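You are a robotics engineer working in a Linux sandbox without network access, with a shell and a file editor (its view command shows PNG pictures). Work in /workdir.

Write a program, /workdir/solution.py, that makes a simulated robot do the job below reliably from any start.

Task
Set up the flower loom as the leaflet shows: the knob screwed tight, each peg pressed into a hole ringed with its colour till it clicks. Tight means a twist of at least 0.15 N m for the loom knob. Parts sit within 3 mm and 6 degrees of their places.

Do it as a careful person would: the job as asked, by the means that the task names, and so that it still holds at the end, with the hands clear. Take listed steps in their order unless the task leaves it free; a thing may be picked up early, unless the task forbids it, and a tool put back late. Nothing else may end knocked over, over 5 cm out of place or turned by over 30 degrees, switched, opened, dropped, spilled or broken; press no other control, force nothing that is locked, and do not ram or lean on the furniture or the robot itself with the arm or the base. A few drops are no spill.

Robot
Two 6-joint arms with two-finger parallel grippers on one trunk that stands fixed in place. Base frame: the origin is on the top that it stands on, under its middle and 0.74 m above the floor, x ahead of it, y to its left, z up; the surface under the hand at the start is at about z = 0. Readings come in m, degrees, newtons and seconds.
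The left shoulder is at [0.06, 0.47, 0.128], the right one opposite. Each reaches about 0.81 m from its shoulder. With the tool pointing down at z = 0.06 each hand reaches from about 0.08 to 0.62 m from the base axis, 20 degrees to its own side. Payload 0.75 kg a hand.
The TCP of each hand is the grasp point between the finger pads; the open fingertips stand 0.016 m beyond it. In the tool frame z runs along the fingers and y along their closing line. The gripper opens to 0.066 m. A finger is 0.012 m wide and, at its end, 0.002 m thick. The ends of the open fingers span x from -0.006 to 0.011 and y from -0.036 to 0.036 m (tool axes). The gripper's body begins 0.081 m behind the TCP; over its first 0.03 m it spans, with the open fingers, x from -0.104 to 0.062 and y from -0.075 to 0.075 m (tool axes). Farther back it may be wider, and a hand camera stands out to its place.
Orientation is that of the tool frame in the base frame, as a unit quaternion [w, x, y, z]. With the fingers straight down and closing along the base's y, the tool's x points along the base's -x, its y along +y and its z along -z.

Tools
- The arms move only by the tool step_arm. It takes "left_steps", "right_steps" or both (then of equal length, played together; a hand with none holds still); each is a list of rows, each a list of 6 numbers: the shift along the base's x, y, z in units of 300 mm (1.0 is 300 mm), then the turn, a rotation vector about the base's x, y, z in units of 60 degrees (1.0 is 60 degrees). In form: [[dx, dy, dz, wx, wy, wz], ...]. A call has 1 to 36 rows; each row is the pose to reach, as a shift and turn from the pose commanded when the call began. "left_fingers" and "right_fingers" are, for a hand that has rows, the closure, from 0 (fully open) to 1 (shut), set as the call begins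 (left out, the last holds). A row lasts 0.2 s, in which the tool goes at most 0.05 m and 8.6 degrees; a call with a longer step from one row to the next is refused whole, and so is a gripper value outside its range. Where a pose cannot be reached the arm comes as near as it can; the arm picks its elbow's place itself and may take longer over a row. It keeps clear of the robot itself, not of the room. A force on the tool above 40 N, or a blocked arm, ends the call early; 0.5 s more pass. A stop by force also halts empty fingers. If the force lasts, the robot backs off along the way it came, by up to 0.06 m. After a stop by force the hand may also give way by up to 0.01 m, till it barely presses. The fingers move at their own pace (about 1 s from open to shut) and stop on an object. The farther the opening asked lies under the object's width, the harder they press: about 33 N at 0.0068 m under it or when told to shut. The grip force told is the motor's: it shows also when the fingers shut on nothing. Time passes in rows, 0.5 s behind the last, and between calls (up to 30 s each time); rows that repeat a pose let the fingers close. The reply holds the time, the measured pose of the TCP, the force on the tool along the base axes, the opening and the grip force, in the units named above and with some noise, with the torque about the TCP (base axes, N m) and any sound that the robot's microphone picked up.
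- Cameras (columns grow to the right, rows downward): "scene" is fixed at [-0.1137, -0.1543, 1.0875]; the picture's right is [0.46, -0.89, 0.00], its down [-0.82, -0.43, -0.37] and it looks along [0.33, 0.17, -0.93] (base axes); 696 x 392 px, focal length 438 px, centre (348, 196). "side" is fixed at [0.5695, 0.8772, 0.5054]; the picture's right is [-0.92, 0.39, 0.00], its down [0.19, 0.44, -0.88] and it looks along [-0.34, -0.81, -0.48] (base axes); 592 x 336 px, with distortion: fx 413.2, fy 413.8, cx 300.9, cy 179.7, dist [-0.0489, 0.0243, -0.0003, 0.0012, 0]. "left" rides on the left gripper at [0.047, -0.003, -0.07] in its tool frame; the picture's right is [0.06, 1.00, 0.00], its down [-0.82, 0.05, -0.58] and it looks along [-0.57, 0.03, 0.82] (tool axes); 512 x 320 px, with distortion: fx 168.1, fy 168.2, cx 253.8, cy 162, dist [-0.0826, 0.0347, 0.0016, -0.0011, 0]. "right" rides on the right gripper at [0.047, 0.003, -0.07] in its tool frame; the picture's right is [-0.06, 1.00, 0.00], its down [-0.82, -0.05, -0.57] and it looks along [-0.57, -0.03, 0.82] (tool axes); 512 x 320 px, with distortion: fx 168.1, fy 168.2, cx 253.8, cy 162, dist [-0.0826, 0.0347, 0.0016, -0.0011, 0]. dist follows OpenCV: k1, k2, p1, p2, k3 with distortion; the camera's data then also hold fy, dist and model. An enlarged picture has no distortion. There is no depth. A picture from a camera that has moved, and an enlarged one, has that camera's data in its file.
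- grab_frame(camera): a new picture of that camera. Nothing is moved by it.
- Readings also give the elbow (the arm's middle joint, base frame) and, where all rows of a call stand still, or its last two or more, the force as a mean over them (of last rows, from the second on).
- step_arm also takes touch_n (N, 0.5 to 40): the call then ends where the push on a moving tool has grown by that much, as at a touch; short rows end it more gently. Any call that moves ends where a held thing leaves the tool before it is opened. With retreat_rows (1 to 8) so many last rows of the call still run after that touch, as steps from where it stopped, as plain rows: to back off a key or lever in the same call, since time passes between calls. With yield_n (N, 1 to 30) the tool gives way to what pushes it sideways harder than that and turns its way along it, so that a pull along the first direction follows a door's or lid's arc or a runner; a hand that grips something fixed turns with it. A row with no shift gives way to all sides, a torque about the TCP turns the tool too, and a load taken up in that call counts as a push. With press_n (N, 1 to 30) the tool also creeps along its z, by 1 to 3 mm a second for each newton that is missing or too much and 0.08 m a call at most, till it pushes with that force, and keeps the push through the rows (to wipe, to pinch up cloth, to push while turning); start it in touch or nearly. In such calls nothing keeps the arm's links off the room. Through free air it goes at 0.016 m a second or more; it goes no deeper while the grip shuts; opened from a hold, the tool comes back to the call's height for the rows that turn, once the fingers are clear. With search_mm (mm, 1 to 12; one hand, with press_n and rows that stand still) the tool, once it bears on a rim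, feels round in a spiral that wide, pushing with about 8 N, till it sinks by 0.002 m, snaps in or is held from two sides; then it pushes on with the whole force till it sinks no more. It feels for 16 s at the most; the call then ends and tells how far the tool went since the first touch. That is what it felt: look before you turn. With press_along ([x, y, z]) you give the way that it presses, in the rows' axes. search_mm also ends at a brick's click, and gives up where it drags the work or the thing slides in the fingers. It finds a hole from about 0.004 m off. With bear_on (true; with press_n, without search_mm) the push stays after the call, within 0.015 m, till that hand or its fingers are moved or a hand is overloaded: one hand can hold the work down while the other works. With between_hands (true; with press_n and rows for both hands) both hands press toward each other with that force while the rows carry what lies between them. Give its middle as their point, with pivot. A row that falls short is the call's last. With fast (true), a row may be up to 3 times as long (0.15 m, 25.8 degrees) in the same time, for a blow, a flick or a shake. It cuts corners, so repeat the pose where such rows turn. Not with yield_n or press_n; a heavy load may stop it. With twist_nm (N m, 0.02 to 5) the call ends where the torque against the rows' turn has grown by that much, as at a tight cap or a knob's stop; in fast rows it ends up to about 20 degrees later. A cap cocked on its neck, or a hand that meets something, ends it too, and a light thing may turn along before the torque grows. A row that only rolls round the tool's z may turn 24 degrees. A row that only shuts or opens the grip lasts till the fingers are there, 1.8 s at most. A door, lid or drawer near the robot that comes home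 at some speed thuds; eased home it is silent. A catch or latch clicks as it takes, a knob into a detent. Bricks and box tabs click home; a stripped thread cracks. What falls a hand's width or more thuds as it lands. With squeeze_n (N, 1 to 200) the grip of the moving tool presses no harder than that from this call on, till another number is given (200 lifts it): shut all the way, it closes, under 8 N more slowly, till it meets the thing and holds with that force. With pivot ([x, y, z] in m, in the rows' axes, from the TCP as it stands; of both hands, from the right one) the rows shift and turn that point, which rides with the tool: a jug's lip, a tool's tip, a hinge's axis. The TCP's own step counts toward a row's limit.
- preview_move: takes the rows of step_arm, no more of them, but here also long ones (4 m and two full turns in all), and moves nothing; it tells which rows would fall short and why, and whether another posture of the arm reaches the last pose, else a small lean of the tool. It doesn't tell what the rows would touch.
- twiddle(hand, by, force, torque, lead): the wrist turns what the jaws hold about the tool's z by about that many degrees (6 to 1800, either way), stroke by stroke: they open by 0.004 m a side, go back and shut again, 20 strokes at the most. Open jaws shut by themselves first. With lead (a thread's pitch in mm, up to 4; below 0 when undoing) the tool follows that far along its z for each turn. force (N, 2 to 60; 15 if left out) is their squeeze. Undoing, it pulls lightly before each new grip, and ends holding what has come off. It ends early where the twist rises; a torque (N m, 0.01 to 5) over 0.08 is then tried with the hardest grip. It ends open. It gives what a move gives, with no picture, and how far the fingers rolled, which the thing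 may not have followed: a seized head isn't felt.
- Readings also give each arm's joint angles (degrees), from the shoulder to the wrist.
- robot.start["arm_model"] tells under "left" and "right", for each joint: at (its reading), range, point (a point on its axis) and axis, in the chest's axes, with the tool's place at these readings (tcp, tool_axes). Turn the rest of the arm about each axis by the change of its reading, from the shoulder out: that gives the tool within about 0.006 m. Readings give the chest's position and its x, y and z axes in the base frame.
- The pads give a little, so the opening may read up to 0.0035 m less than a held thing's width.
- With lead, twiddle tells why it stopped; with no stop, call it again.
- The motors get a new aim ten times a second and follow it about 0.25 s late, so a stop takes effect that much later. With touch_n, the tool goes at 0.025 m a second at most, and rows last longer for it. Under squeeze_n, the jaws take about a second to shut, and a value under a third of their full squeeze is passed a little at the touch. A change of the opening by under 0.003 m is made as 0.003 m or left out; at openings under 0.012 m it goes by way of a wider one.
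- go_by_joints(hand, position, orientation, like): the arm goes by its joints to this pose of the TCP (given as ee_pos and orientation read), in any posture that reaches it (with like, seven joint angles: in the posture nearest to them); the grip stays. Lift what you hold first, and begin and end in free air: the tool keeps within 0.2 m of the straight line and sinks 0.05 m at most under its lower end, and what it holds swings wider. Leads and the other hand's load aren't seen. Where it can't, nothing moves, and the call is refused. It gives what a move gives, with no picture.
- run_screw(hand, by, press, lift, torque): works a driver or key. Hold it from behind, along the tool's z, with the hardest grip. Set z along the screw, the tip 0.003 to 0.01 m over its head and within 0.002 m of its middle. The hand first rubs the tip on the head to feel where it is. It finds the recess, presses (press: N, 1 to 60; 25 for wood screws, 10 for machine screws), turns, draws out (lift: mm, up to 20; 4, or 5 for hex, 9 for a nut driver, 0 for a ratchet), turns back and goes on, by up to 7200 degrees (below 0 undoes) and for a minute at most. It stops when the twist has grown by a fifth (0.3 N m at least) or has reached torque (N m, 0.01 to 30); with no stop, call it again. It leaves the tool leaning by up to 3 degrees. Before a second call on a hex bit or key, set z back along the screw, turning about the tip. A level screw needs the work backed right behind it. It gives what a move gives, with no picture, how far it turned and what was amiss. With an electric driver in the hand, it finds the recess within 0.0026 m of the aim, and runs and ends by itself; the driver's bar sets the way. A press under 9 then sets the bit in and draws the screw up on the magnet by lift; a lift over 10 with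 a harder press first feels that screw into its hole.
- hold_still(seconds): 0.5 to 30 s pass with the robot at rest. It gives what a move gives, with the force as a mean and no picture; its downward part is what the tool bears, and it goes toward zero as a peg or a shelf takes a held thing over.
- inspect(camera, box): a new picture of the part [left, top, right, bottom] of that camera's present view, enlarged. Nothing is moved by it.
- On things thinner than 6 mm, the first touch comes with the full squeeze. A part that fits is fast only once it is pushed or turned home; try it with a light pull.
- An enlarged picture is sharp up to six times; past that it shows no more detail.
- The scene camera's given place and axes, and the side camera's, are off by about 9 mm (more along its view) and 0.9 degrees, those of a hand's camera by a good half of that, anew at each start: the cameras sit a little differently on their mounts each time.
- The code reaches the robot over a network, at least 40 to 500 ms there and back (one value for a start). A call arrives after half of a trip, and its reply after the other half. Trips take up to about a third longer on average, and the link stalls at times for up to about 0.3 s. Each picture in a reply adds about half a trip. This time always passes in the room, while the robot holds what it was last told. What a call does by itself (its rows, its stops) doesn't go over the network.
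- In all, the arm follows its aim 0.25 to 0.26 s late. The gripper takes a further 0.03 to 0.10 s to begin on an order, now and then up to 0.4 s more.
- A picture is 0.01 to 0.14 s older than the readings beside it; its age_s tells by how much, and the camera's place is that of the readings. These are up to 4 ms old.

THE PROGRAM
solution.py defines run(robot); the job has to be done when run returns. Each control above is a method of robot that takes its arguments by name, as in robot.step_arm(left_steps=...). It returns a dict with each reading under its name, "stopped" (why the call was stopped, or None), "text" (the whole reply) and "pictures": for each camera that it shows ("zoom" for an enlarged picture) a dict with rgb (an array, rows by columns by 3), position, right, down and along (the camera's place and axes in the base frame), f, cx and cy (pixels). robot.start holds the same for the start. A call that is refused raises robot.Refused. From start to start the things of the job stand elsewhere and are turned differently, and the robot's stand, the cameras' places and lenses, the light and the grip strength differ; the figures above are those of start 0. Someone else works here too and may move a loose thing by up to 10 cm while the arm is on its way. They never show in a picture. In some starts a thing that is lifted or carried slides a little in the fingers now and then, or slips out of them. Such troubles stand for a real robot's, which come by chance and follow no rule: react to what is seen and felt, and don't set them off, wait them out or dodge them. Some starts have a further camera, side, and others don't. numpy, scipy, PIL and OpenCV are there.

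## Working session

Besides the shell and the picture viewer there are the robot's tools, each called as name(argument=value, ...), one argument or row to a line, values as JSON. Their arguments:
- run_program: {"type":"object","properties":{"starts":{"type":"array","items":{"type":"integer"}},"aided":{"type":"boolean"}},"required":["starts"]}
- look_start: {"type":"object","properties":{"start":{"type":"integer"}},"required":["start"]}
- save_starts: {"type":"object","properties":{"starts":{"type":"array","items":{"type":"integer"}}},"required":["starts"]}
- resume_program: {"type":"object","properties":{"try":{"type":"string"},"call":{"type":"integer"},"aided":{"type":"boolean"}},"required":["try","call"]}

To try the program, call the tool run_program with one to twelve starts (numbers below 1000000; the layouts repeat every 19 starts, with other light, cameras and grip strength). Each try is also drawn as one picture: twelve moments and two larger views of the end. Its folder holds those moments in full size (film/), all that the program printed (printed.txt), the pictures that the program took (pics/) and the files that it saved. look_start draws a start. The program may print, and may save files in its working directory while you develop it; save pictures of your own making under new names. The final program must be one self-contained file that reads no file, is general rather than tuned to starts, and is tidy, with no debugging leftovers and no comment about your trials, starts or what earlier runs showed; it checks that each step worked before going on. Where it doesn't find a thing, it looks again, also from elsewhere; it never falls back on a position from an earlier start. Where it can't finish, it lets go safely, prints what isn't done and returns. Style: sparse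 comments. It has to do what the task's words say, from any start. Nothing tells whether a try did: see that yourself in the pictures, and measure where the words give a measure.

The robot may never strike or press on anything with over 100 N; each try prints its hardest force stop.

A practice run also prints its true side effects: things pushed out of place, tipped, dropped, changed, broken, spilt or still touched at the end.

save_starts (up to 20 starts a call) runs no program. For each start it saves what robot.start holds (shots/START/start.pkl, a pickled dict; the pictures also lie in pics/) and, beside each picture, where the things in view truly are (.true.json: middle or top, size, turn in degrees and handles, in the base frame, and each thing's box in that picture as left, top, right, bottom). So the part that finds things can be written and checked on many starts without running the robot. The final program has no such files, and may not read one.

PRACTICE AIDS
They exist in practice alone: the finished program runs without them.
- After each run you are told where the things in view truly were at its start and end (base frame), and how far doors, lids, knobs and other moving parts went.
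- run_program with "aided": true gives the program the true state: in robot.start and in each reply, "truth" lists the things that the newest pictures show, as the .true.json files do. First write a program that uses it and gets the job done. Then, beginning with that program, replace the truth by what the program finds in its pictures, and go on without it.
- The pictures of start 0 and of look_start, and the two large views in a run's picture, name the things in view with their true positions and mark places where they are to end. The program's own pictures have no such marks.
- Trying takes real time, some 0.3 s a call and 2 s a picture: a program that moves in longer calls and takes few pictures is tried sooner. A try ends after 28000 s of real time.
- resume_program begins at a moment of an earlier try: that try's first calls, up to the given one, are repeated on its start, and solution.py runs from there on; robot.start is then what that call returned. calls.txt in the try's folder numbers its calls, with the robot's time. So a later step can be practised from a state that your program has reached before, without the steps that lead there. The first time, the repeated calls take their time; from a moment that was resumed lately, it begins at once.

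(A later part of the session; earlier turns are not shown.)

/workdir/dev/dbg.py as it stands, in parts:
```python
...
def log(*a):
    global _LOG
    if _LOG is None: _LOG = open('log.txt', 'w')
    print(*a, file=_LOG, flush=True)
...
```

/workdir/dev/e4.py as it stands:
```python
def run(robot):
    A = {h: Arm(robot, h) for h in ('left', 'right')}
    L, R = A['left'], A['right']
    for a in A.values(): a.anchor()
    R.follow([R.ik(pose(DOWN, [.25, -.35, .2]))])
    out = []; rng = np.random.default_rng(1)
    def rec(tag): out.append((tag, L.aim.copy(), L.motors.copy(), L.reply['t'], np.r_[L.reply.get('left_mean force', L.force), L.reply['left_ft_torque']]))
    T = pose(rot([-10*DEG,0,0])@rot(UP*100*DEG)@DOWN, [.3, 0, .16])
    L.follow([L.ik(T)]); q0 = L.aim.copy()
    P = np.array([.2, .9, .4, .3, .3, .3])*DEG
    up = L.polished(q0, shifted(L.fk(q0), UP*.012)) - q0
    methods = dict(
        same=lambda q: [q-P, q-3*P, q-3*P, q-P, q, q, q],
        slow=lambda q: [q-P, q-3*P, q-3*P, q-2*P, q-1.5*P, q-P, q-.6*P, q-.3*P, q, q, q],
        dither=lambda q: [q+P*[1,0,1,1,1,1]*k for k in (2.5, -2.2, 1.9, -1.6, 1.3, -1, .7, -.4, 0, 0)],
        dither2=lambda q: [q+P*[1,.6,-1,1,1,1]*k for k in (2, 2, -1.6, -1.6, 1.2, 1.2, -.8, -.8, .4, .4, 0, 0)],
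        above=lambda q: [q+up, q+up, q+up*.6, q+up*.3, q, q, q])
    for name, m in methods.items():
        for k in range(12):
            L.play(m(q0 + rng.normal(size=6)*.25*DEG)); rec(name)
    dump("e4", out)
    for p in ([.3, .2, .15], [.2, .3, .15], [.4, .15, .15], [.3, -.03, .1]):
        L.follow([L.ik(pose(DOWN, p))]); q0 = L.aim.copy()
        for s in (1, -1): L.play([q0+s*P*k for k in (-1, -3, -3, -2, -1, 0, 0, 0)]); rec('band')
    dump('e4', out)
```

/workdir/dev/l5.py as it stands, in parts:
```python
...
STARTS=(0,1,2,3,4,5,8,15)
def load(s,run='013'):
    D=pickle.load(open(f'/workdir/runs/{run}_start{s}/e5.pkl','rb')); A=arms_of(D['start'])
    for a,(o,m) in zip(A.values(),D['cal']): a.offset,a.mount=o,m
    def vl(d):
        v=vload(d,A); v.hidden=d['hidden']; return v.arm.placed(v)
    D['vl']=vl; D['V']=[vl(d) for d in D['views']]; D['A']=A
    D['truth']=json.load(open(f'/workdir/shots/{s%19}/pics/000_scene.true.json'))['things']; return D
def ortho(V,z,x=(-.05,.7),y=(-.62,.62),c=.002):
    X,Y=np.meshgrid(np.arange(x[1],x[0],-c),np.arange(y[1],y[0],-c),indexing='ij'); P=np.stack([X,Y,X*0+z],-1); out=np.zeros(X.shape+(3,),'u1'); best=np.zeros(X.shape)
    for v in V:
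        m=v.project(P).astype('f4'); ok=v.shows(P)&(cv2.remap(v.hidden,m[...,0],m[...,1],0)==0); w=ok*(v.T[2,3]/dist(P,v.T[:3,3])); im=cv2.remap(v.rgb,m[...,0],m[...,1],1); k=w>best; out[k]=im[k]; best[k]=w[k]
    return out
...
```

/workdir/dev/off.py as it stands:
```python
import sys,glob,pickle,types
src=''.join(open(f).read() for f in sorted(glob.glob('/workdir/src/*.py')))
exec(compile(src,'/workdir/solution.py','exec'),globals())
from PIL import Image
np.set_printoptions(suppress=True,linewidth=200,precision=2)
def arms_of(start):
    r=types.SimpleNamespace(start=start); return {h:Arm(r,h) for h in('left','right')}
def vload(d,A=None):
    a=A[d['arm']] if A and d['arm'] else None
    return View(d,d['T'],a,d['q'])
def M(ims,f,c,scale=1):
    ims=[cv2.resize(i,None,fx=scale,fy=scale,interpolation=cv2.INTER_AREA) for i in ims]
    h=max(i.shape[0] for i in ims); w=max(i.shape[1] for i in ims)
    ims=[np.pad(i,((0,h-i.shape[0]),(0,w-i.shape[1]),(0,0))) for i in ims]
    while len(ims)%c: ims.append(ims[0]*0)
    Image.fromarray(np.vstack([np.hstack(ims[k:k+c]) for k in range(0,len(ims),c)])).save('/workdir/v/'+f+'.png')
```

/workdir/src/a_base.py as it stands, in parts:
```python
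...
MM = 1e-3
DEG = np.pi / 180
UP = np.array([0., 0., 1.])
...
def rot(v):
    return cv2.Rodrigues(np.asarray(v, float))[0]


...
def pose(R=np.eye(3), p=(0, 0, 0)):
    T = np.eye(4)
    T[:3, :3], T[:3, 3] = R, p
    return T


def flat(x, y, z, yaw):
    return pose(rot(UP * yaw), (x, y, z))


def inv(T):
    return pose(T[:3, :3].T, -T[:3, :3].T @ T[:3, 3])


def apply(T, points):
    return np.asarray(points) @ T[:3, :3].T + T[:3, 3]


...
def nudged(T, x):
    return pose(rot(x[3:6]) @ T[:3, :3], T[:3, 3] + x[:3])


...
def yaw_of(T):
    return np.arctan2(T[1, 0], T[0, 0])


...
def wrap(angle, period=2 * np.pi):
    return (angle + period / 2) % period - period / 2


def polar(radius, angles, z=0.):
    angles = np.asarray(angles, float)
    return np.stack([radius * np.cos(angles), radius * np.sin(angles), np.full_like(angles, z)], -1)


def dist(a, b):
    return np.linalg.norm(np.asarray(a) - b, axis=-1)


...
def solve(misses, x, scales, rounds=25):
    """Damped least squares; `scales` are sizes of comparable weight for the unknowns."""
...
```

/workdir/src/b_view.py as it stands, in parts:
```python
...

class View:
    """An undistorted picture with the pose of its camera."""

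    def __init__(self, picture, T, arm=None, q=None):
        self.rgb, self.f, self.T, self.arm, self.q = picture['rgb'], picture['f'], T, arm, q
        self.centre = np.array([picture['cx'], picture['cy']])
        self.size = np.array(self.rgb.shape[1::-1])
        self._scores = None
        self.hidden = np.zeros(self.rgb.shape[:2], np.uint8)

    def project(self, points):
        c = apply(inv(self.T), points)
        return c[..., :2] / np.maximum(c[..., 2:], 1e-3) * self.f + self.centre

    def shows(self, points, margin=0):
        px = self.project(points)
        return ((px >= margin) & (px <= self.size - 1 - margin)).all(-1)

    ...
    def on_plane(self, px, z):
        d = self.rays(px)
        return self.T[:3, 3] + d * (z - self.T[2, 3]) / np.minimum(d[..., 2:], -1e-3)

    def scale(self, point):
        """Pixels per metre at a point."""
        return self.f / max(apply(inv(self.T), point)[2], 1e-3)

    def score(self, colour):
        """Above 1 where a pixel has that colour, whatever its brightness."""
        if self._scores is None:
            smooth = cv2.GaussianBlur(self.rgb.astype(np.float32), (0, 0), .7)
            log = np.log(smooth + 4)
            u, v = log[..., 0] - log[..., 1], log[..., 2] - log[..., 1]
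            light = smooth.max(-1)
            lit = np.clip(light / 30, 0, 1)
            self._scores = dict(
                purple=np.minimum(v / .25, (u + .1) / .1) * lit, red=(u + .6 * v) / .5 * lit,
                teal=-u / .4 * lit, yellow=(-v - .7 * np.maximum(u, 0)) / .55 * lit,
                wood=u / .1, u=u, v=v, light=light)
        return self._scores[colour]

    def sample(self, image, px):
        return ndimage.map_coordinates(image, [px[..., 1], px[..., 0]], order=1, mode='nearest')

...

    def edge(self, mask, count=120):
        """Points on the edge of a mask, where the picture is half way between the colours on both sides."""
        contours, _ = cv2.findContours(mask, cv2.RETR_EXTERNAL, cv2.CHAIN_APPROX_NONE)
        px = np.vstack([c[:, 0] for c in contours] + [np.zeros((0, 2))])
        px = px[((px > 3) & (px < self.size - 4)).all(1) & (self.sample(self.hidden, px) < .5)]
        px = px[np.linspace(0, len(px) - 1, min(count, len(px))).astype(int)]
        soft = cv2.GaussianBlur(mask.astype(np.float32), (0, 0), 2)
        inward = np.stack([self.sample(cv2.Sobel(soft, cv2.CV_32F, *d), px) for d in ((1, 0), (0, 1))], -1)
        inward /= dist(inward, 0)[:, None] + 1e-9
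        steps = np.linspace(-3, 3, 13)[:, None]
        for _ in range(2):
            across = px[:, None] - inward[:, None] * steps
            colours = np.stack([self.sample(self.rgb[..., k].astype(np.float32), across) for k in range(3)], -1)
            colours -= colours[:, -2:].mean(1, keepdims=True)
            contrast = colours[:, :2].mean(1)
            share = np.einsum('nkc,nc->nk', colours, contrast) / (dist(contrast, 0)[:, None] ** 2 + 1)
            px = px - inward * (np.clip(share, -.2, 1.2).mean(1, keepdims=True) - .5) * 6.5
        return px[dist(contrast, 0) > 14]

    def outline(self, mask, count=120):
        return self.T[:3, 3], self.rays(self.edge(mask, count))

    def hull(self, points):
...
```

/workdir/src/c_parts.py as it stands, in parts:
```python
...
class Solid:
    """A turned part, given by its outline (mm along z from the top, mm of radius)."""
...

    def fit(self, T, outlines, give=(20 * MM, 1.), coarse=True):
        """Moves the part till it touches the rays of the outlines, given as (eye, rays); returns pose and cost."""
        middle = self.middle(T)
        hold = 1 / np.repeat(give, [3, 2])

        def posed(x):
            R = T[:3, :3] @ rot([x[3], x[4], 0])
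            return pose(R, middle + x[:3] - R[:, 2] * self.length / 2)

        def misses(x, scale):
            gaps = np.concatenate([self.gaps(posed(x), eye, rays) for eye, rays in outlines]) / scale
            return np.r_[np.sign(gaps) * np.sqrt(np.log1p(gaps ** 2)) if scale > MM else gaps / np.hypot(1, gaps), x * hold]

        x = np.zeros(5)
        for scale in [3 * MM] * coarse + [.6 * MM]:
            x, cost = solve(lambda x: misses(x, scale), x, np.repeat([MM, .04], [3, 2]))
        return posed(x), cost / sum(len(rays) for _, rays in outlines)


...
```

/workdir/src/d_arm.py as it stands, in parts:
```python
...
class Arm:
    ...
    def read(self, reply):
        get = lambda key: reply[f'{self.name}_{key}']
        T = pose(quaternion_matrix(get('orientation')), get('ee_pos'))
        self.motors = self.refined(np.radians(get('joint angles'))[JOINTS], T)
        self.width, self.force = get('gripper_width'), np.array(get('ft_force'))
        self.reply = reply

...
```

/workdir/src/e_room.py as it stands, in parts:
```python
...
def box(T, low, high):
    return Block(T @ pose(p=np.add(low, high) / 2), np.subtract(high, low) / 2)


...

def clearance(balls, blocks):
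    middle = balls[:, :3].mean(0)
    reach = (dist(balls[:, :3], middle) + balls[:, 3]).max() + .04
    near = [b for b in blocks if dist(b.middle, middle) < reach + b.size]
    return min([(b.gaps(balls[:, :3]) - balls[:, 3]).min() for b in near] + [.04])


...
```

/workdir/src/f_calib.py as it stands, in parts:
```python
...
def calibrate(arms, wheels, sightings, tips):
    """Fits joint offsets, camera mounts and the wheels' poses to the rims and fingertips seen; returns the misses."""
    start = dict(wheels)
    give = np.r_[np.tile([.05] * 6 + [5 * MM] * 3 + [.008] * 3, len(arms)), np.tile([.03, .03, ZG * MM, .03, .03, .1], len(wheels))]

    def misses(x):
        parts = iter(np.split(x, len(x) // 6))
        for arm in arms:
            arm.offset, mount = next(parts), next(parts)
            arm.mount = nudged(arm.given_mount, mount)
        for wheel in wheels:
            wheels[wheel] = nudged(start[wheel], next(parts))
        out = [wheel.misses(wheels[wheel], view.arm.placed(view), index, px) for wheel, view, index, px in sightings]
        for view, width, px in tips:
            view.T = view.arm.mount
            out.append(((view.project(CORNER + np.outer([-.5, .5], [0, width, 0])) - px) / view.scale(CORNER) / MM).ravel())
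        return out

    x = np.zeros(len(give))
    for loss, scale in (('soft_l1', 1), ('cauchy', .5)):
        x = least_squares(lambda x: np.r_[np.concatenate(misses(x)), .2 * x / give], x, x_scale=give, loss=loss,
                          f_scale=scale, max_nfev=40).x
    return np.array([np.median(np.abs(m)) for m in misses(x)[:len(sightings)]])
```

```bash
cd /workdir/dev; cat > t5.py <<'E'
from l5 import *
for s in STARTS:
    D=load(s); 
    print(s,[(v['arm'][0]+n[0],len(i)) for n,v,i,p in D['sight'] if v['arm'][0]+n[0] in('ld','rr')], len(D['sight']))
    t={k['name'][5:]:k for k in D['truth']}
    for h in ('left','right'):
        V=[v for v in D['V'] if v.arm.name==h]; out=[]
        allu=np.concatenate([np.c_[v.score('u')[::8,::8].ravel(),v.score('v')[::8,::8].ravel()][v.hidden[::8,::8].ravel()==0] for v in V[:6]])
        k=allu[allu[:,0]<np.percentile(allu[:,0],60)]; print('   ',h,'table',np.median(k,0),np.percentile(k[:,0],[2,98]),end=' ')
        b=t['base']; B=flat(*b['centre'][:2],.026,b['yaw']*DEG)
        for nm,P in (('base',apply(B,polar(.055,np.arange(16)*.39))),('knob',np.array([t['knob']['centre']])+[0,0,.01]),('leaf',np.array([[.56,y,.02] for y in (-.04,0,.04)]))):
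            r=np.vstack([np.stack([v.sample(v.score(c),v.project(P[v.shows(P,5)])) for c in('u','v','light')],-1) for v in V])
            if len(r): print(nm,np.median(r,0),end=' ')
        print()
E
python3 t5.py
```

```text
0 [('ld', 8), ('ld', 8)] 22
    left table [-0.01 -0.19] [-0.04  0.04] base [  0.46  -0.42 118.75] knob [  0.2   -0.17 201.35] leaf [  0.31  -0.26 117.91] 
    right table [-0.1  -0.17] [-0.15 -0.07] base [  0.25  -0.18 126.24] knob [  0.03  -0.09 217.22] leaf [  0.16  -0.29 150.24] 
1 [('ld', 8), ('ld', 8)] 22
    left table [ 0.01 -0.24] [-0.02  0.03] base [ 0.42 -0.42 91.24] knob [  0.06  -0.19 109.42] leaf [  0.11  -0.1  218.8 ] 
    right table [-0.05 -0.21] [-0.07 -0.02] base [  0.29  -0.24 101.94] knob [  0.06  -0.11 152.91] leaf [  0.05  -0.07 216.73] 
2 [('ld', 8), ('ld', 8), ('rr', 5), ('rr', 5)] 24
    left table [-0.   -0.22] [-0.07  0.02] base [ 0.35 -0.32 89.49] knob [  0.05  -0.08 183.1 ] leaf [  0.08  -0.06 189.42] 
    right table [-0.04 -0.19] [-0.06 -0.02] base [  0.27  -0.19 100.44] knob [  0.08  -0.09 172.58] leaf [  0.09  -0.06 194.02] 
3 [('ld', 8), ('ld', 8)] 22
    left table [-0.07 -0.16] [-0.09  0.01] base [  0.34  -0.3  118.24] knob [  0.03  -0.05 243.03] leaf [  0.04  -0.03 227.57] 
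    right table [-0.09 -0.16] [-0.11  0.01] base [  0.21  -0.15 147.94] knob [ -0.    -0.   254.85] leaf [  0.01  -0.02 253.88] 
4 [('ld', 8), ('ld', 8)] 22
    left table [-0.07 -0.18] [-0.09  0.01] base [ 0.34 -0.36 83.97] knob [  0.02  -0.09 154.25] leaf [  0.04  -0.06 168.48] 
    right table [-0.04 -0.2 ] [-0.07  0.05] base [ 0.29 -0.26 79.95] knob [  0.06  -0.12 131.96] leaf [  0.06  -0.07 163.06] 
5 [('ld', 8), ('ld', 8)] 22
    left table [-0.07 -0.2 ] [-0.08 -0.06] base [ 0.34 -0.34 94.43] knob [  0.02  -0.12 164.43] leaf [  0.05  -0.07 211.83] 
    right table [-0.09 -0.18] [-0.12 -0.08] base [  0.24  -0.21 107.69] knob [  0.03  -0.08 177.68] leaf [  0.02  -0.05 210.71] 
8 [] 20
    left table [-0.1  -0.16] [-0.12 -0.09] base [ 0.3  -0.29 89.47] knob [ -0.01  -0.1  145.3 ] leaf [  0.01  -0.02 213.92] 
    right table [-0.13 -0.15] [-0.15 -0.11] base [  0.24  -0.25 100.84] knob [ -0.01  -0.06 181.42] leaf [ 0.05 -0.05 96.25] 
15 [('ld', 8), ('ld', 8)] 22
    left table [-0.06 -0.22] [-0.13 -0.05] base [  0.38  -0.44 123.87] knob [  0.02  -0.1  179.59] leaf [ -0.    -0.   254.81] 
    right table [-0.09 -0.24] [-0.13 -0.05] base [  0.34  -0.39 138.79] knob [  0.02  -0.12 178.01] leaf [  0.     0.   254.52] 
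```

```bash
cd /workdir/dev; cat > t6.py <<'E'
from l5 import *
ims=[]
for s in STARTS:
    D=load(s); t={k['name'][5:]:k for k in D['truth']}; p=np.array(t['knob']['centre'])
    V=D['V']+[D['vl'](v) for n,v,i,px in D['sight']]
    V=sorted([v for v in V if v.shows(p,30) and v.sample(v.hidden,v.project(p[None]))[0]<.5],key=lambda v:-v.scale(p))[:8]
    row=[]
    for v in V:
        c=v.project(p); r=.03*v.scale(p); k=80/r
        row.append(cv2.warpAffine(v.rgb,np.array([[k,0,80-k*c[0]],[0,k,80-k*c[1]]]),(160,160),flags=cv2.INTER_CUBIC))
    ims+=row+[row[0]*0]*(8-len(row))
M(ims,'a',8)
E
python3 t6.py
```

```text
(no output)
```

View /workdir/v/a.png

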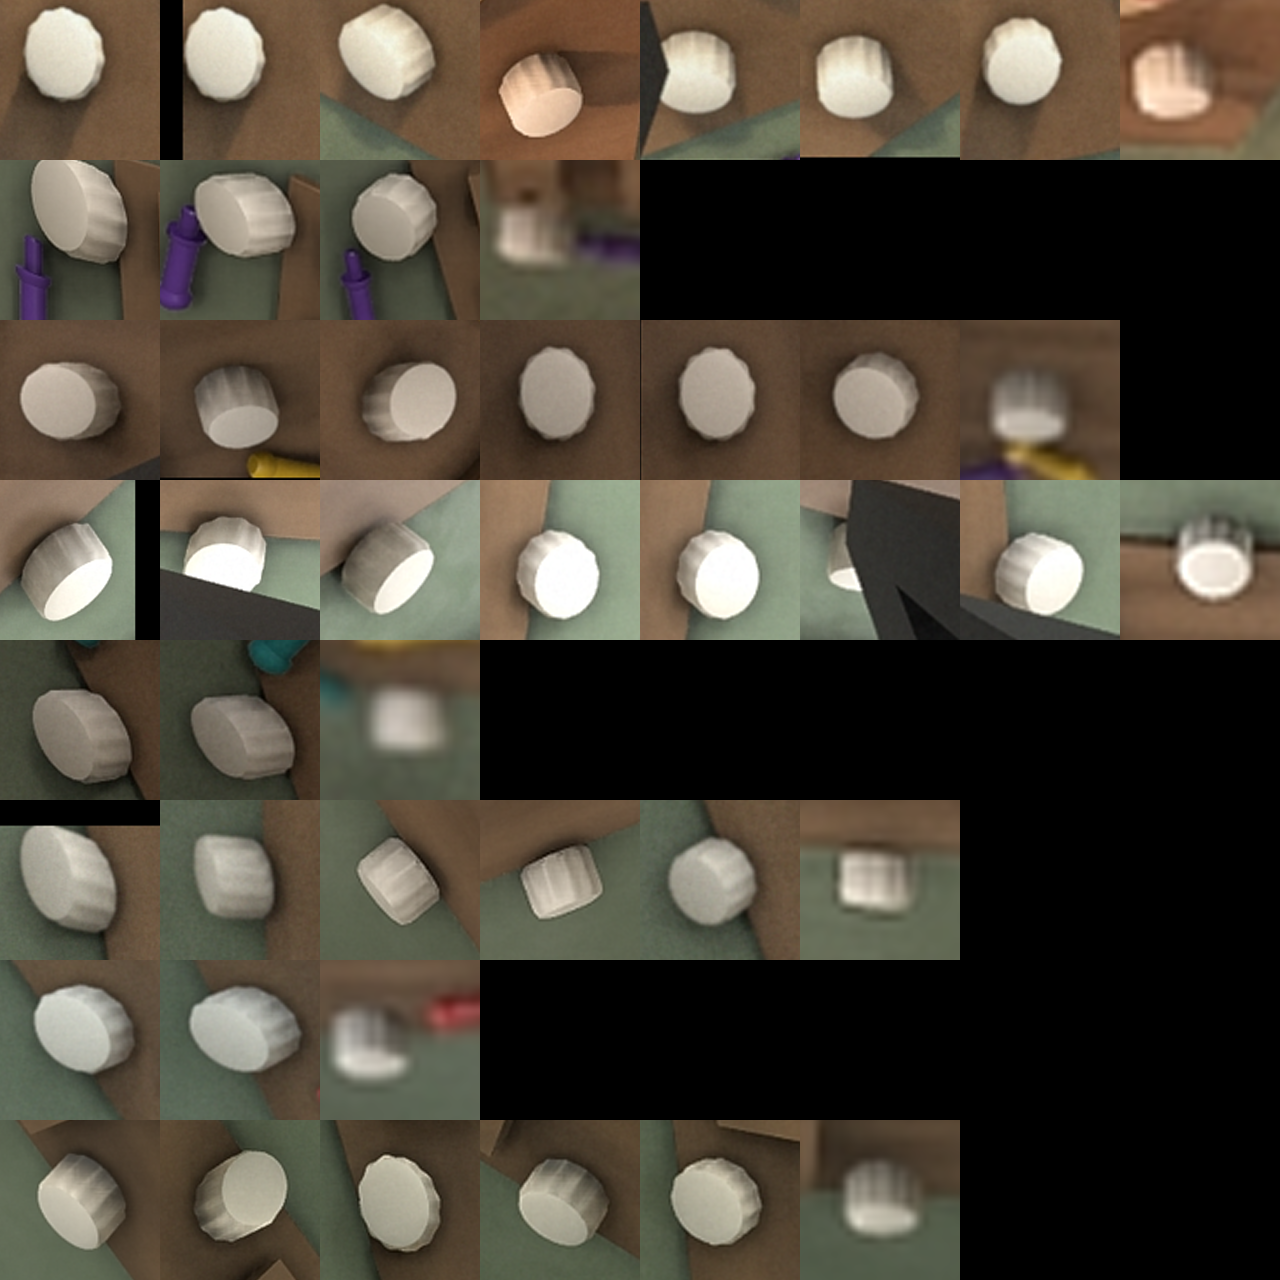

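```bash
cd /workdir; python3 - <<'E'
s=open('src/b_view.py').read()
s=s.replace('''        self._scores = None
        self.hidden = np.zeros(self.rgb.shape[:2], np.uint8)
''','''        self.hidden = np.zeros(self.rgb.shape[:2], np.uint8)
        self.balance((0, 0))

    def balance(self, tint):
        self.tint, self._scores = tint, None
''')
s=s.replace("u, v = log[..., 0] - log[..., 1], log[..., 2] - log[..., 1]","u, v = log[..., 0] - log[..., 1] - self.tint[0], log[..., 2] - log[..., 1] - self.tint[1]")
s=s.replace("wood=u / .1, u=u, v=v, light=light)","wood=u / .1, u=u, v=v, light=light, pale=smooth.min(-1))")
a=s.index("    def edge("); b=s.index("        soft = cv2")
s=s[:a]+'''    def edge(self, mask, within, count):
        """Points on the edge of a mask, where the picture is half way between the colours on both sides."""
        contours, _ = cv2.findContours(mask & grown(within, 3), cv2.RETR_EXTERNAL, cv2.CHAIN_APPROX_NONE)
        px = np.vstack([c[:, 0] for c in contours] + [np.zeros((0, 2))])
        px = px[((px > 3) & (px < self.size - 4)).all(1) & (self.sample(within & ~self.hidden, px) > .5)]
        px = px[np.linspace(0, len(px) - 1, min(count, len(px))).astype(int)]
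'''+s[b:]
s=s.replace('''    def outline(self, mask, count=120):
        return self.T[:3, 3], self.rays(self.edge(mask, count))
''','''    def outline(self, mask, within, count=120):
        return self.T[:3, 3], self.rays(self.edge(mask, within, count))
''')
s=s.replace('''class View:''','''def grown(mask, pixels):
    return (cv2.distanceTransform(1 - mask, cv2.DIST_L2, 3) <= pixels).astype(np.uint8)


def blobs(mask, least):
    """The pixels of each patch of a mask with at least that area."""
    count, labels, stats, _ = cv2.connectedComponentsWithStats(mask.astype(np.uint8))
    return [np.argwhere(labels == k)[:, ::-1] for k in range(1, count) if stats[k, 4] >= least]


class View:''')
open('src/b_view.py','w').write(s)

s=open('src/c_parts.py').read()
a=s.index("    def fit(self, T, outlines")
s=s[:a]+'''    def cover(self, view, T):
        """The pixels that the part takes up."""
        rings = [apply(T, polar(r, np.arange(16) * np.pi / 8, s)) for s, r in self.outline]
        return np.bitwise_or.reduce([view.hull(np.vstack(pair)) for pair in zip(rings, rings[1:])])

    def fit(self, T, outlines, give, coarse=True):
        """Moves the part till it touches the rays of the outlines, given as (eye, rays)."""
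        middle = self.middle(T)

        def posed(x):
            R = T[:3, :3] @ rot([x[3], x[4], 0])
            return pose(R, middle + x[:3] - R[:, 2] * self.length / 2)

        def misses(x, scale):
            gaps = np.concatenate([self.gaps(posed(x), eye, rays) for eye, rays in outlines]) / scale
            return np.r_[np.sign(gaps) * np.sqrt(np.log1p(gaps ** 2)) if scale > MM else gaps / np.hypot(1, gaps), x / give]

        x = np.zeros(5)
        for scale in [2 * MM] * coarse + [.6 * MM]:
            x, _ = solve(lambda x: misses(x, scale), x, np.repeat([MM, .04], [3, 2]), 12)
        return posed(x)

    def overlap(self, T, shots):
        """The share of the part that lies on the masks of the shots, given as (view, mask)."""
        both = seen = 0
        for view, mask in shots:
            cover, area = self.cover(view, T) & ~view.hidden, view.scale(self.middle(T)) ** 2
            both, seen = both + (cover & mask).sum() / area, seen + cover.sum() / area
        return both / (seen + (5 * MM) ** 2)

    def trace(self, T, shots, give, reaches=(7 * MM, 2.5 * MM)):
        """Fits the part to the edges of the masks near it; returns its pose and overlap."""
        count = 40 + 120 // max(1, len(shots))
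        for reach in reaches:
            outlines = [view.outline(mask, grown(self.cover(view, T), reach * view.scale(self.middle(T))), count) for view, mask in shots]
            outlines = [(eye, rays) for eye, rays in outlines if len(rays) > 8]
            if not outlines:
                return T, 0.
            T = self.fit(T, outlines, np.array(give), reach > 3 * MM)
        return T, self.overlap(T, shots)


PEG = Solid([(0, 3.9), (2.6, 5.9), (6.5, 5.9), (8.7, 4.4), (32.7, 4.4), (35.2, 6), (36.9, 6), (37, 2.9), (47, 2.9), (48, 1.8)])
KNOB = Solid([(0, 12.5), (4, 13.7), (16, 13.7), (20, 12.5)])
COLOURS = ('purple', 'red', 'teal', 'yellow')
'''
open('src/c_parts.py','w').write(s)
s=open('src/f_calib.py').read()
s=s.replace("[.03, .03, ZG * MM, .03, .03, .1]","[.03, .03, .03, .03, .1]")
s=s.replace('''        parts = iter(np.split(x, len(x) // 6))
''','''        parts = iter(np.split(x, np.cumsum([6, 6] * len(arms) + [5] * len(wheels))))
''').replace("nudged(start[wheel], next(parts))","nudged(start[wheel], np.insert(next(parts), 2, 0))")
open('src/f_calib.py','w').write(s)
E
cat > src/g_find.py <<'E'


# ---------------------------------------------------------------- finding things

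CELL = 2 * MM
CHART = np.stack(np.meshgrid(np.arange(-.1, .7, CELL), np.arange(-.62, .62, CELL), [0.], indexing='ij'), -1)[:, :, 0]
RACK = np.array([(x, y, 18) for x in (-22, 22) for y in (-72, -24, 24, 72)]) * MM
PLATE, PLATE_TOP = 98 * MM, 26 * MM


def table_tint(views):
    """How the table's colour in these pictures differs from a grey green."""
    u, v = (np.concatenate([view.score(k)[view.hidden == 0][::17] for view in views]) for k in 'uv')
    table = u < np.percentile(u, 60)
    return np.median(u[table]) + .06, np.median(v[table]) + .19


def charted(views, images, z):
    """The images laid on the level z, one layer for each; masked where unseen."""
    layers = []
    for view, image in zip(views, images):
        px = view.project(CHART + UP * z).astype(np.float32)
        layers.append(cv2.remap(np.where(view.hidden, np.nan, image).astype(np.float32), px, None, cv2.INTER_LINEAR, borderValue=np.nan))
    return np.ma.masked_invalid(layers)


def rack_spots(view):
    """Pixels of the dark holes in wood."""
    light, size = view.score('light'), view.scale(view.on_plane(view.size / 2, 0)) * MM
    around = cv2.morphologyEx(light, cv2.MORPH_CLOSE, np.ones((int(11 * size) | 1,) * 2))
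    spots = []
    for px in blobs((light < .6 * around) & (view.hidden == 0), 6):
        middle = px.mean(0)
        place = view.on_plane(middle, RACK[0, 2])
        spread = np.sqrt(np.linalg.eigvalsh(np.cov(view.on_plane(px, RACK[0, 2])[:, :2].T)).clip(0)) * 2 / MM
        rim = view.project(place + polar(6.5 * MM, np.arange(8) * np.pi / 4))
        if 1.6 < spread[0] and spread[1] < min(4.8, 1.6 * spread[0]) and np.median(view.sample(view.score('wood'), rim)) > 1:
            spots.append(middle)
    return np.array(spots).reshape(-1, 2)


def find_tray(views, side):
    """A tray's pose by the holes of its rack; the origin lies under their middle."""
    spots = np.vstack([view.on_plane(rack_spots(view), RACK[0, 2]) for view in views]) @ [1, 1j, 0]
    spots, model = spots[spots.imag * side > .05], RACK @ [1, 1j, 0]
    best = (4.2, None)
    for spot, hole, yaw in itertools.product(spots, model, np.arange(-30, 31, 2) * DEG):
        gaps = np.abs(spots[:, None] - spot - (model - hole) * np.exp(1j * yaw))
        quality = np.clip(1 - (gaps.min(0) / (7 * MM)) ** 2, 0, 1).sum()
        if quality > best[0]:
            best = (quality, gaps)
    if best[1] is None:
        return None
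    keep = best[1].min(1) < 5 * MM
    spots, model = spots[keep], model[best[1].argmin(1)[keep]]
    yaw = np.angle(np.vdot(model - model.mean(), spots - spots.mean()))
    middle = spots.mean() - np.exp(1j * yaw) * model.mean()
    return flat(middle.real, middle.imag, 0, yaw)


def find_leaflet(views):
    """The foot of the leaflet, as its x and its least and greatest y."""
    white = [(view.score('v') > -.16) & (np.abs(view.score('u') - .05) < .12)
             & (view.score('pale') > 1.25 * np.percentile(view.score('pale'), 35)) for view in views]
    chart = (charted(views, white, 0).mean(0).filled(0) > .6) & (CHART[..., 0] > .38) & (np.abs(CHART[..., 1]) < .45)
    chart = cv2.morphologyEx(chart.astype(np.uint8), cv2.MORPH_CLOSE, np.ones((5, 5)))
    chart = cv2.morphologyEx(chart, cv2.MORPH_OPEN, np.ones((3, 25)))
    rows = np.nonzero(chart.sum(1) * CELL > .12)[0]
    if not len(rows):
        return None
    ys = CHART[0, chart[rows[0]:rows[0] + 8].any(0), 1]
    return CHART[rows[0], 0, 0], ys.min(), ys.max()


def plate_gaps(T, eye, rays):
    eye, rays, corner = apply(inv(T), eye), rays @ T[:3, :3], 6 * MM
    levels = np.linspace(2 * MM, PLATE_TOP - MM, 6)[:, None, None]
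    d = np.abs(eye[:2] + rays[:, :2] * (levels - eye[2]) / rays[:, 2:]) - PLATE + corner
    return (dist(np.maximum(d, 0), 0) + np.minimum(d.max(-1), 0)).min(0) - corner


def fit_base(T, views, rise=.1 * MM):
    """Fits the base's plate to the edges of the wood near it; returns its pose and the share of edge points that agree."""
    corners = np.array(list(itertools.product((-PLATE, PLATE), (-PLATE, PLATE), (0, PLATE_TOP))))
    give = np.array([.03, .03, rise, .3])
    for reach, scale in ((12 * MM, 2 * MM), (4 * MM, .6 * MM)):
        outlines = []
        for view in views:
            hull, band = view.hull(apply(T, corners)), reach * view.scale(T[:3, 3])
            outlines.append(view.outline(view.mask('wood'), grown(hull, band) & grown(1 - hull, band), 200))
        posed = lambda x: nudged(T, np.r_[x[:3], 0, 0, x[3]])
        gaps = lambda x: np.concatenate([plate_gaps(posed(x), *outline) for outline in outlines]) / scale
        x, _ = solve(lambda x: np.r_[gaps(x) / np.hypot(1, gaps(x)), x / give], np.zeros(4), np.array([MM, MM, MM, .01]))
        agree, T = (np.abs(gaps(x)) < 2.5).sum() / (len(gaps(x)) + 20), posed(x)
    return T, agree


def find_base(views, trays):
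    wood = charted(views, [view.mask('wood') for view in views], PLATE_TOP).mean(0).filled(0).astype(np.float32)
    for T in trays:
        wood[tray_blocks(T)[0].gaps(CHART.reshape(-1, 3)).reshape(wood.shape) < 10 * MM] = 0
    cells = np.moveaxis(np.indices((151, 151)), 0, -1) * CELL - .15
    best = (-np.inf, None)
    for yaw in np.arange(-45, 45, 3) * DEG:
        d = np.abs(cells @ rot(UP * yaw)[:2, :2]).max(-1) - PLATE
        fit = cv2.filter2D(wood, -1, ((d < 0) - 1. * ((d > 0) & (d < 15 * MM))).astype(np.float32), borderType=cv2.BORDER_CONSTANT)
        if fit.max() > best[0]:
            best = (fit.max(), flat(*CHART.reshape(-1, 3)[fit.argmax()], yaw))
    T, agree = fit_base(best[1], views)
    return T if best[0] * CELL ** 2 > 2 * PLATE ** 2 and agree > .4 else None
E
cat >> src/e_room.py <<'E'
E
python3 - <<'E'
s=open('/workdir/src/e_room.py').read()
s=s.replace('''def clearance(''','''def tray_blocks(T):
    bars = [box(T, np.array([x - 11, -83, 0]) * MM, np.array([x + 11, 83, 18]) * MM) for x in (-22, 22)]
    return [box(T, np.array([-40, -104, -10]) * MM, np.array([252, 104, 6]) * MM)] + bars


def clearance(''')
open('/workdir/src/e_room.py','w').write(s)
s=open('/workdir/dev/l5.py').read()
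s=s.replace("    D['truth']=","""    for a in A.values():
        a.tint=table_tint([v for v in D['V'] if v.arm is a][:10])
        for v in D['V']:
            if v.arm is a: v.balance(a.tint)
    D['truth']=""")
open('/workdir/dev/l5.py','w').write(s)
E
cd dev; cat > t7.py <<'E'
from l5 import *
import time
ims=[]
def draw(im,P,c=(255,0,0),closed=True):
    P=np.asarray(P); px=np.c_[(.62-P[:,1])/.002,(.7-P[:,0])/.002]; cv2.polylines(im,[np.round(px*16).astype('i4')],closed,c,1,cv2.LINE_AA,4)
for s in STARTS:
    D=load(s); t={k['name'][5:]:k for k in D['truth']}; V=D['V']; t0=time.time()
    trays=[find_tray([v for v in V if v.arm.side==k],k) for k in (1,-1)]; t1=time.time(); L=find_leaflet(V); t2=time.time(); B=find_base(V,trays); t3=time.time()
    print(s,[(T[:2,3].round(3).tolist(),round(yaw_of(T)/DEG,1)) for T in trays],np.round(L,3).tolist(),(B[:2,3]-t['base']['centre'][:2])*1e3,round(wrap(yaw_of(B)/DEG-t['base']['yaw'],90),1),'%.2f'%fit_base(B,V)[1],np.diff([t0,t1,t2,t3]))
    im=ortho(V,.006)
    for T in trays:
        draw(im,apply(T,np.array([[-40,-104,6],[-40,104,6],[252,104,6],[252,-104,6]])*MM))
    draw(im,[[L[0],L[1]],[L[0],L[2]]])
    ims.append(im)
M(ims,'a',3)
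E
python3 t7.py
```

```text
0 [([0.257, 0.316], np.float64(-0.2)), ([0.255, -0.293], np.float64(-0.6))] [0.546, -0.13, 0.286] [-5.77 -3.82] 0.3 0.80 [0.97 0.42 1.07]
1 [([0.258, 0.319], np.float64(-0.4)), ([0.254, -0.29], np.float64(-0.5))] [0.544, -0.176, 0.236] [-6.44  0.24] 0.3 0.88 [0.96 0.32 1.22]
2 [([0.265, 0.27], np.float64(-0.7)), ([0.261, -0.341], np.float64(-0.6))] [0.544, -0.244, 0.17] [ 2.33 -1.48] -0.1 0.85 [0.92 0.29 1.03]
3 [([0.229, 0.289], np.float64(-1.0)), ([0.218, -0.341], np.float64(-0.0))] [0.498, -0.242, 0.174] [6.17 1.27] -0.2 0.75 [1.04 0.28 1.06]
4 [([0.212, 0.299], np.float64(1.0)), ([0.217, -0.339], np.float64(0.1))] [0.494, -0.258, 0.16] [ 2.81 -0.67] 0.9 0.74 [1.01 0.29 1.08]
5 [([0.264, 0.318], np.float64(-0.1)), ([0.263, -0.291], np.float64(-0.5))] [0.538, -0.23, 0.188] [ 2.69 -3.26] -0.6 0.80 [0.97 0.29 1.09]
8 [([0.259, 0.216], np.float64(-0.6)), ([0.262, -0.397], np.float64(6.0))] [0.542, -0.348, 0.066] [-4.94 -5.59] -0.7 0.72 [0.95 0.27 1.  ]
15 [([0.266, 0.32], np.float64(-0.2)), ([0.264, -0.292], np.float64(0.1))] [0.544, -0.192, 0.224] [ 2.09 -1.48] -0.9 0.84 [0.93 0.27 0.99]
```

View /workdir/v/a.png

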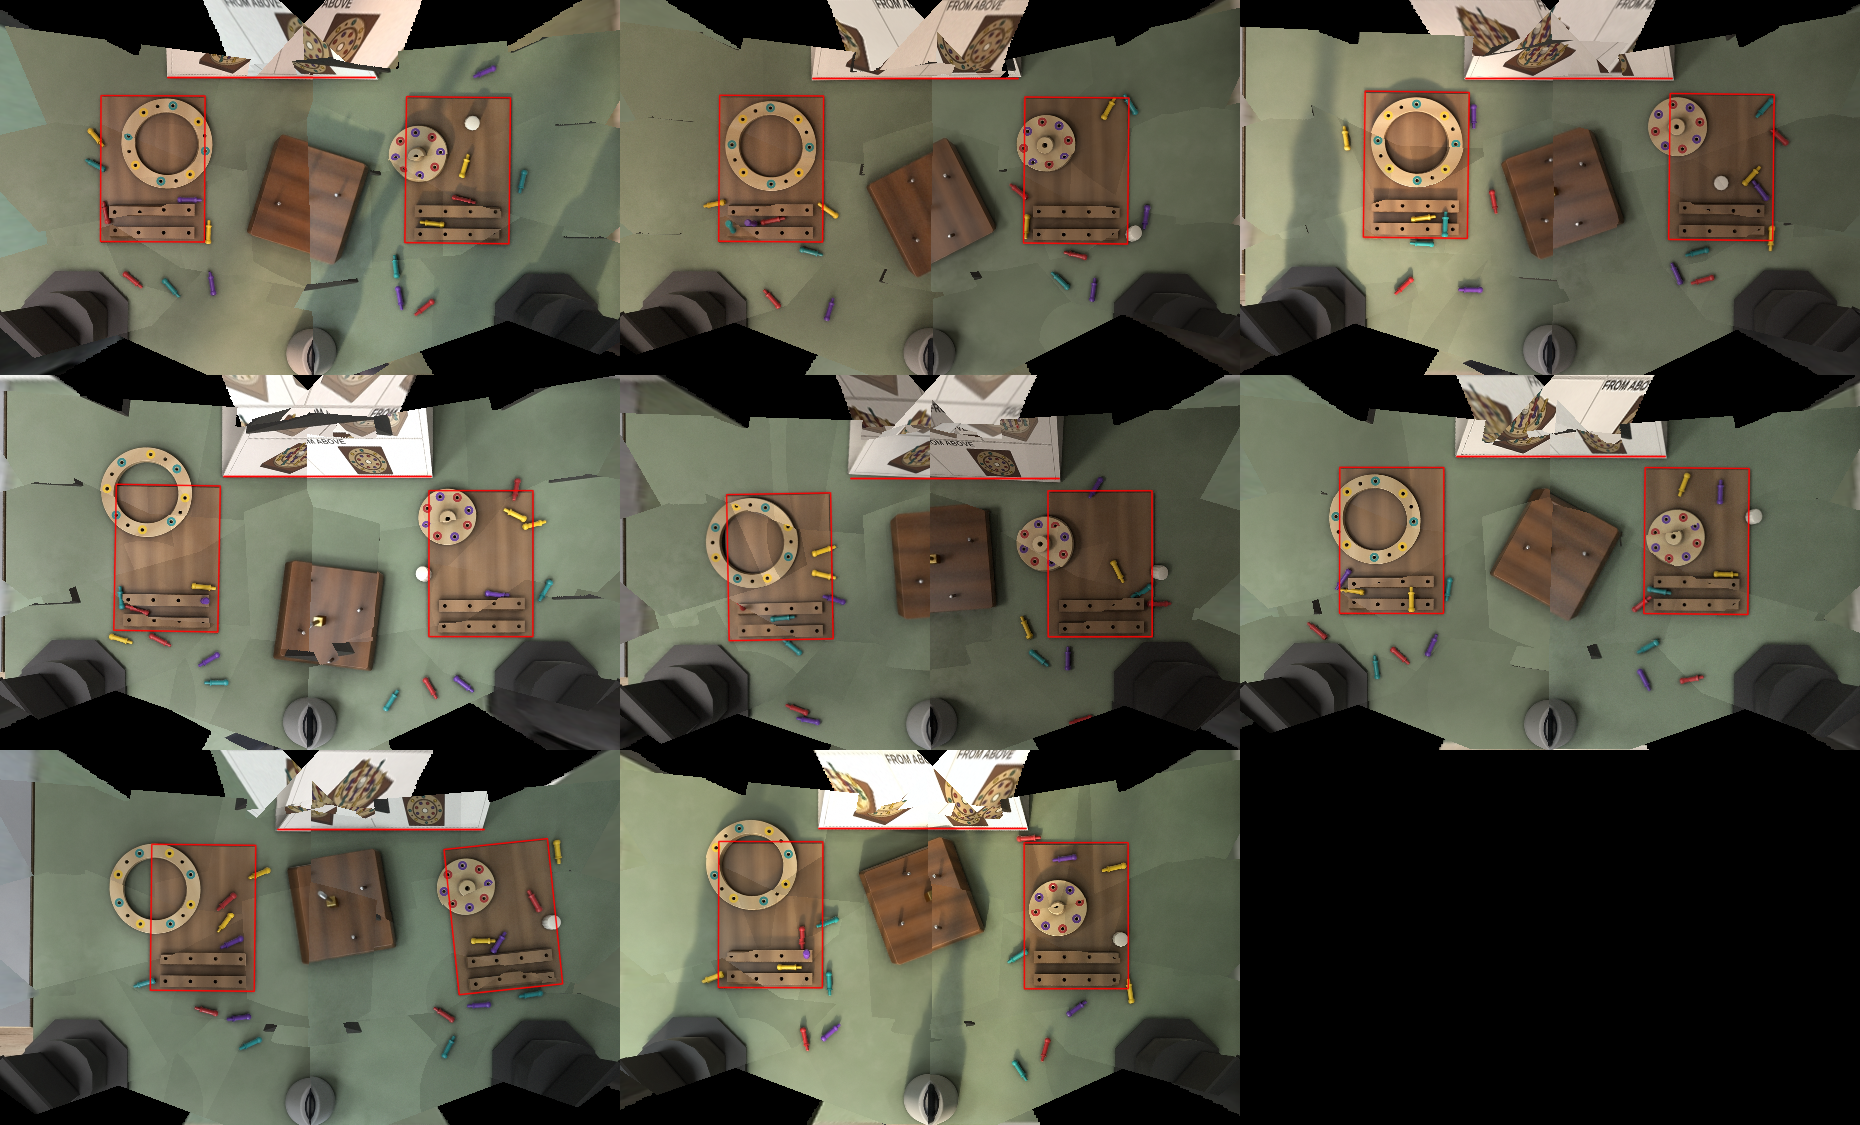

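```bash
cd /workdir/dev; cat > t8.py <<'E'
from l5 import *
acc={18:[],6:[]}
for s in STARTS:
    D=load(s); V=D['V']
    for k in (1,-1):
        VV=[v for v in V if v.arm.side==k]; T=find_tray(VV,k)
        for z in acc:
            c=.0005 if z==18 else .001
            X,Y=np.meshgrid(np.arange(.06 if z==18 else .27,-.06,-c),np.arange(.12,-.12,-c),indexing='ij'); P=apply(T,np.stack([X,Y,X*0+z*MM],-1))
            for v in VV[:10]:
                m=v.project(P).astype('f4'); im=cv2.remap(np.where(v.hidden[...,None],np.nan,v.rgb/v.rgb.mean()).astype('f4'),m,None,1,borderValue=(np.nan,)*3)
                if np.isfinite(im).mean()>.2: acc[z].append(im.astype('f2'))
a=np.nanmedian(np.array(acc[18]).astype('f4'),0); b=np.nanmedian(np.array(acc[6]).astype('f4'),0)
def edges(p,x):
    g=np.abs(np.gradient(p)); k=[i for i in range(2,len(g)-2) if g[i]==g[i-2:i+3].max() and g[i]>.25*g.max()]; return np.round(x[k]*1e3,1)
x=np.arange(.06,-.06,-.0005); y=np.arange(.12,-.12,-.0005)
print('bar x',edges(a[:,np.abs(np.abs(y)-.048)<.012].mean((1,2)),x)); print('bar y',edges(a[np.abs(np.abs(x)-.0295)<.002].mean((0,2)),y))
x=np.arange(.27,-.06,-.001); y=np.arange(.12,-.12,-.001); u=np.log(b[...,0]/b[...,1])
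print('tray x',edges(u[:,np.abs(y)<.08].mean(1),x)); print('tray y',edges(u[(x>0)&(x<.1)].mean(0),y))
M([cv2.resize(np.clip(a*110,0,255).astype('u1'),None,fx=2,fy=2)],'a',1)
E
python3 t8.py 2>/dev/null
```

```text
bar x [ 33.  11. -11. -33.]
bar y [ 83.  -83.5]
tray x [249. -41.]
tray y [ 105. -105.]
```

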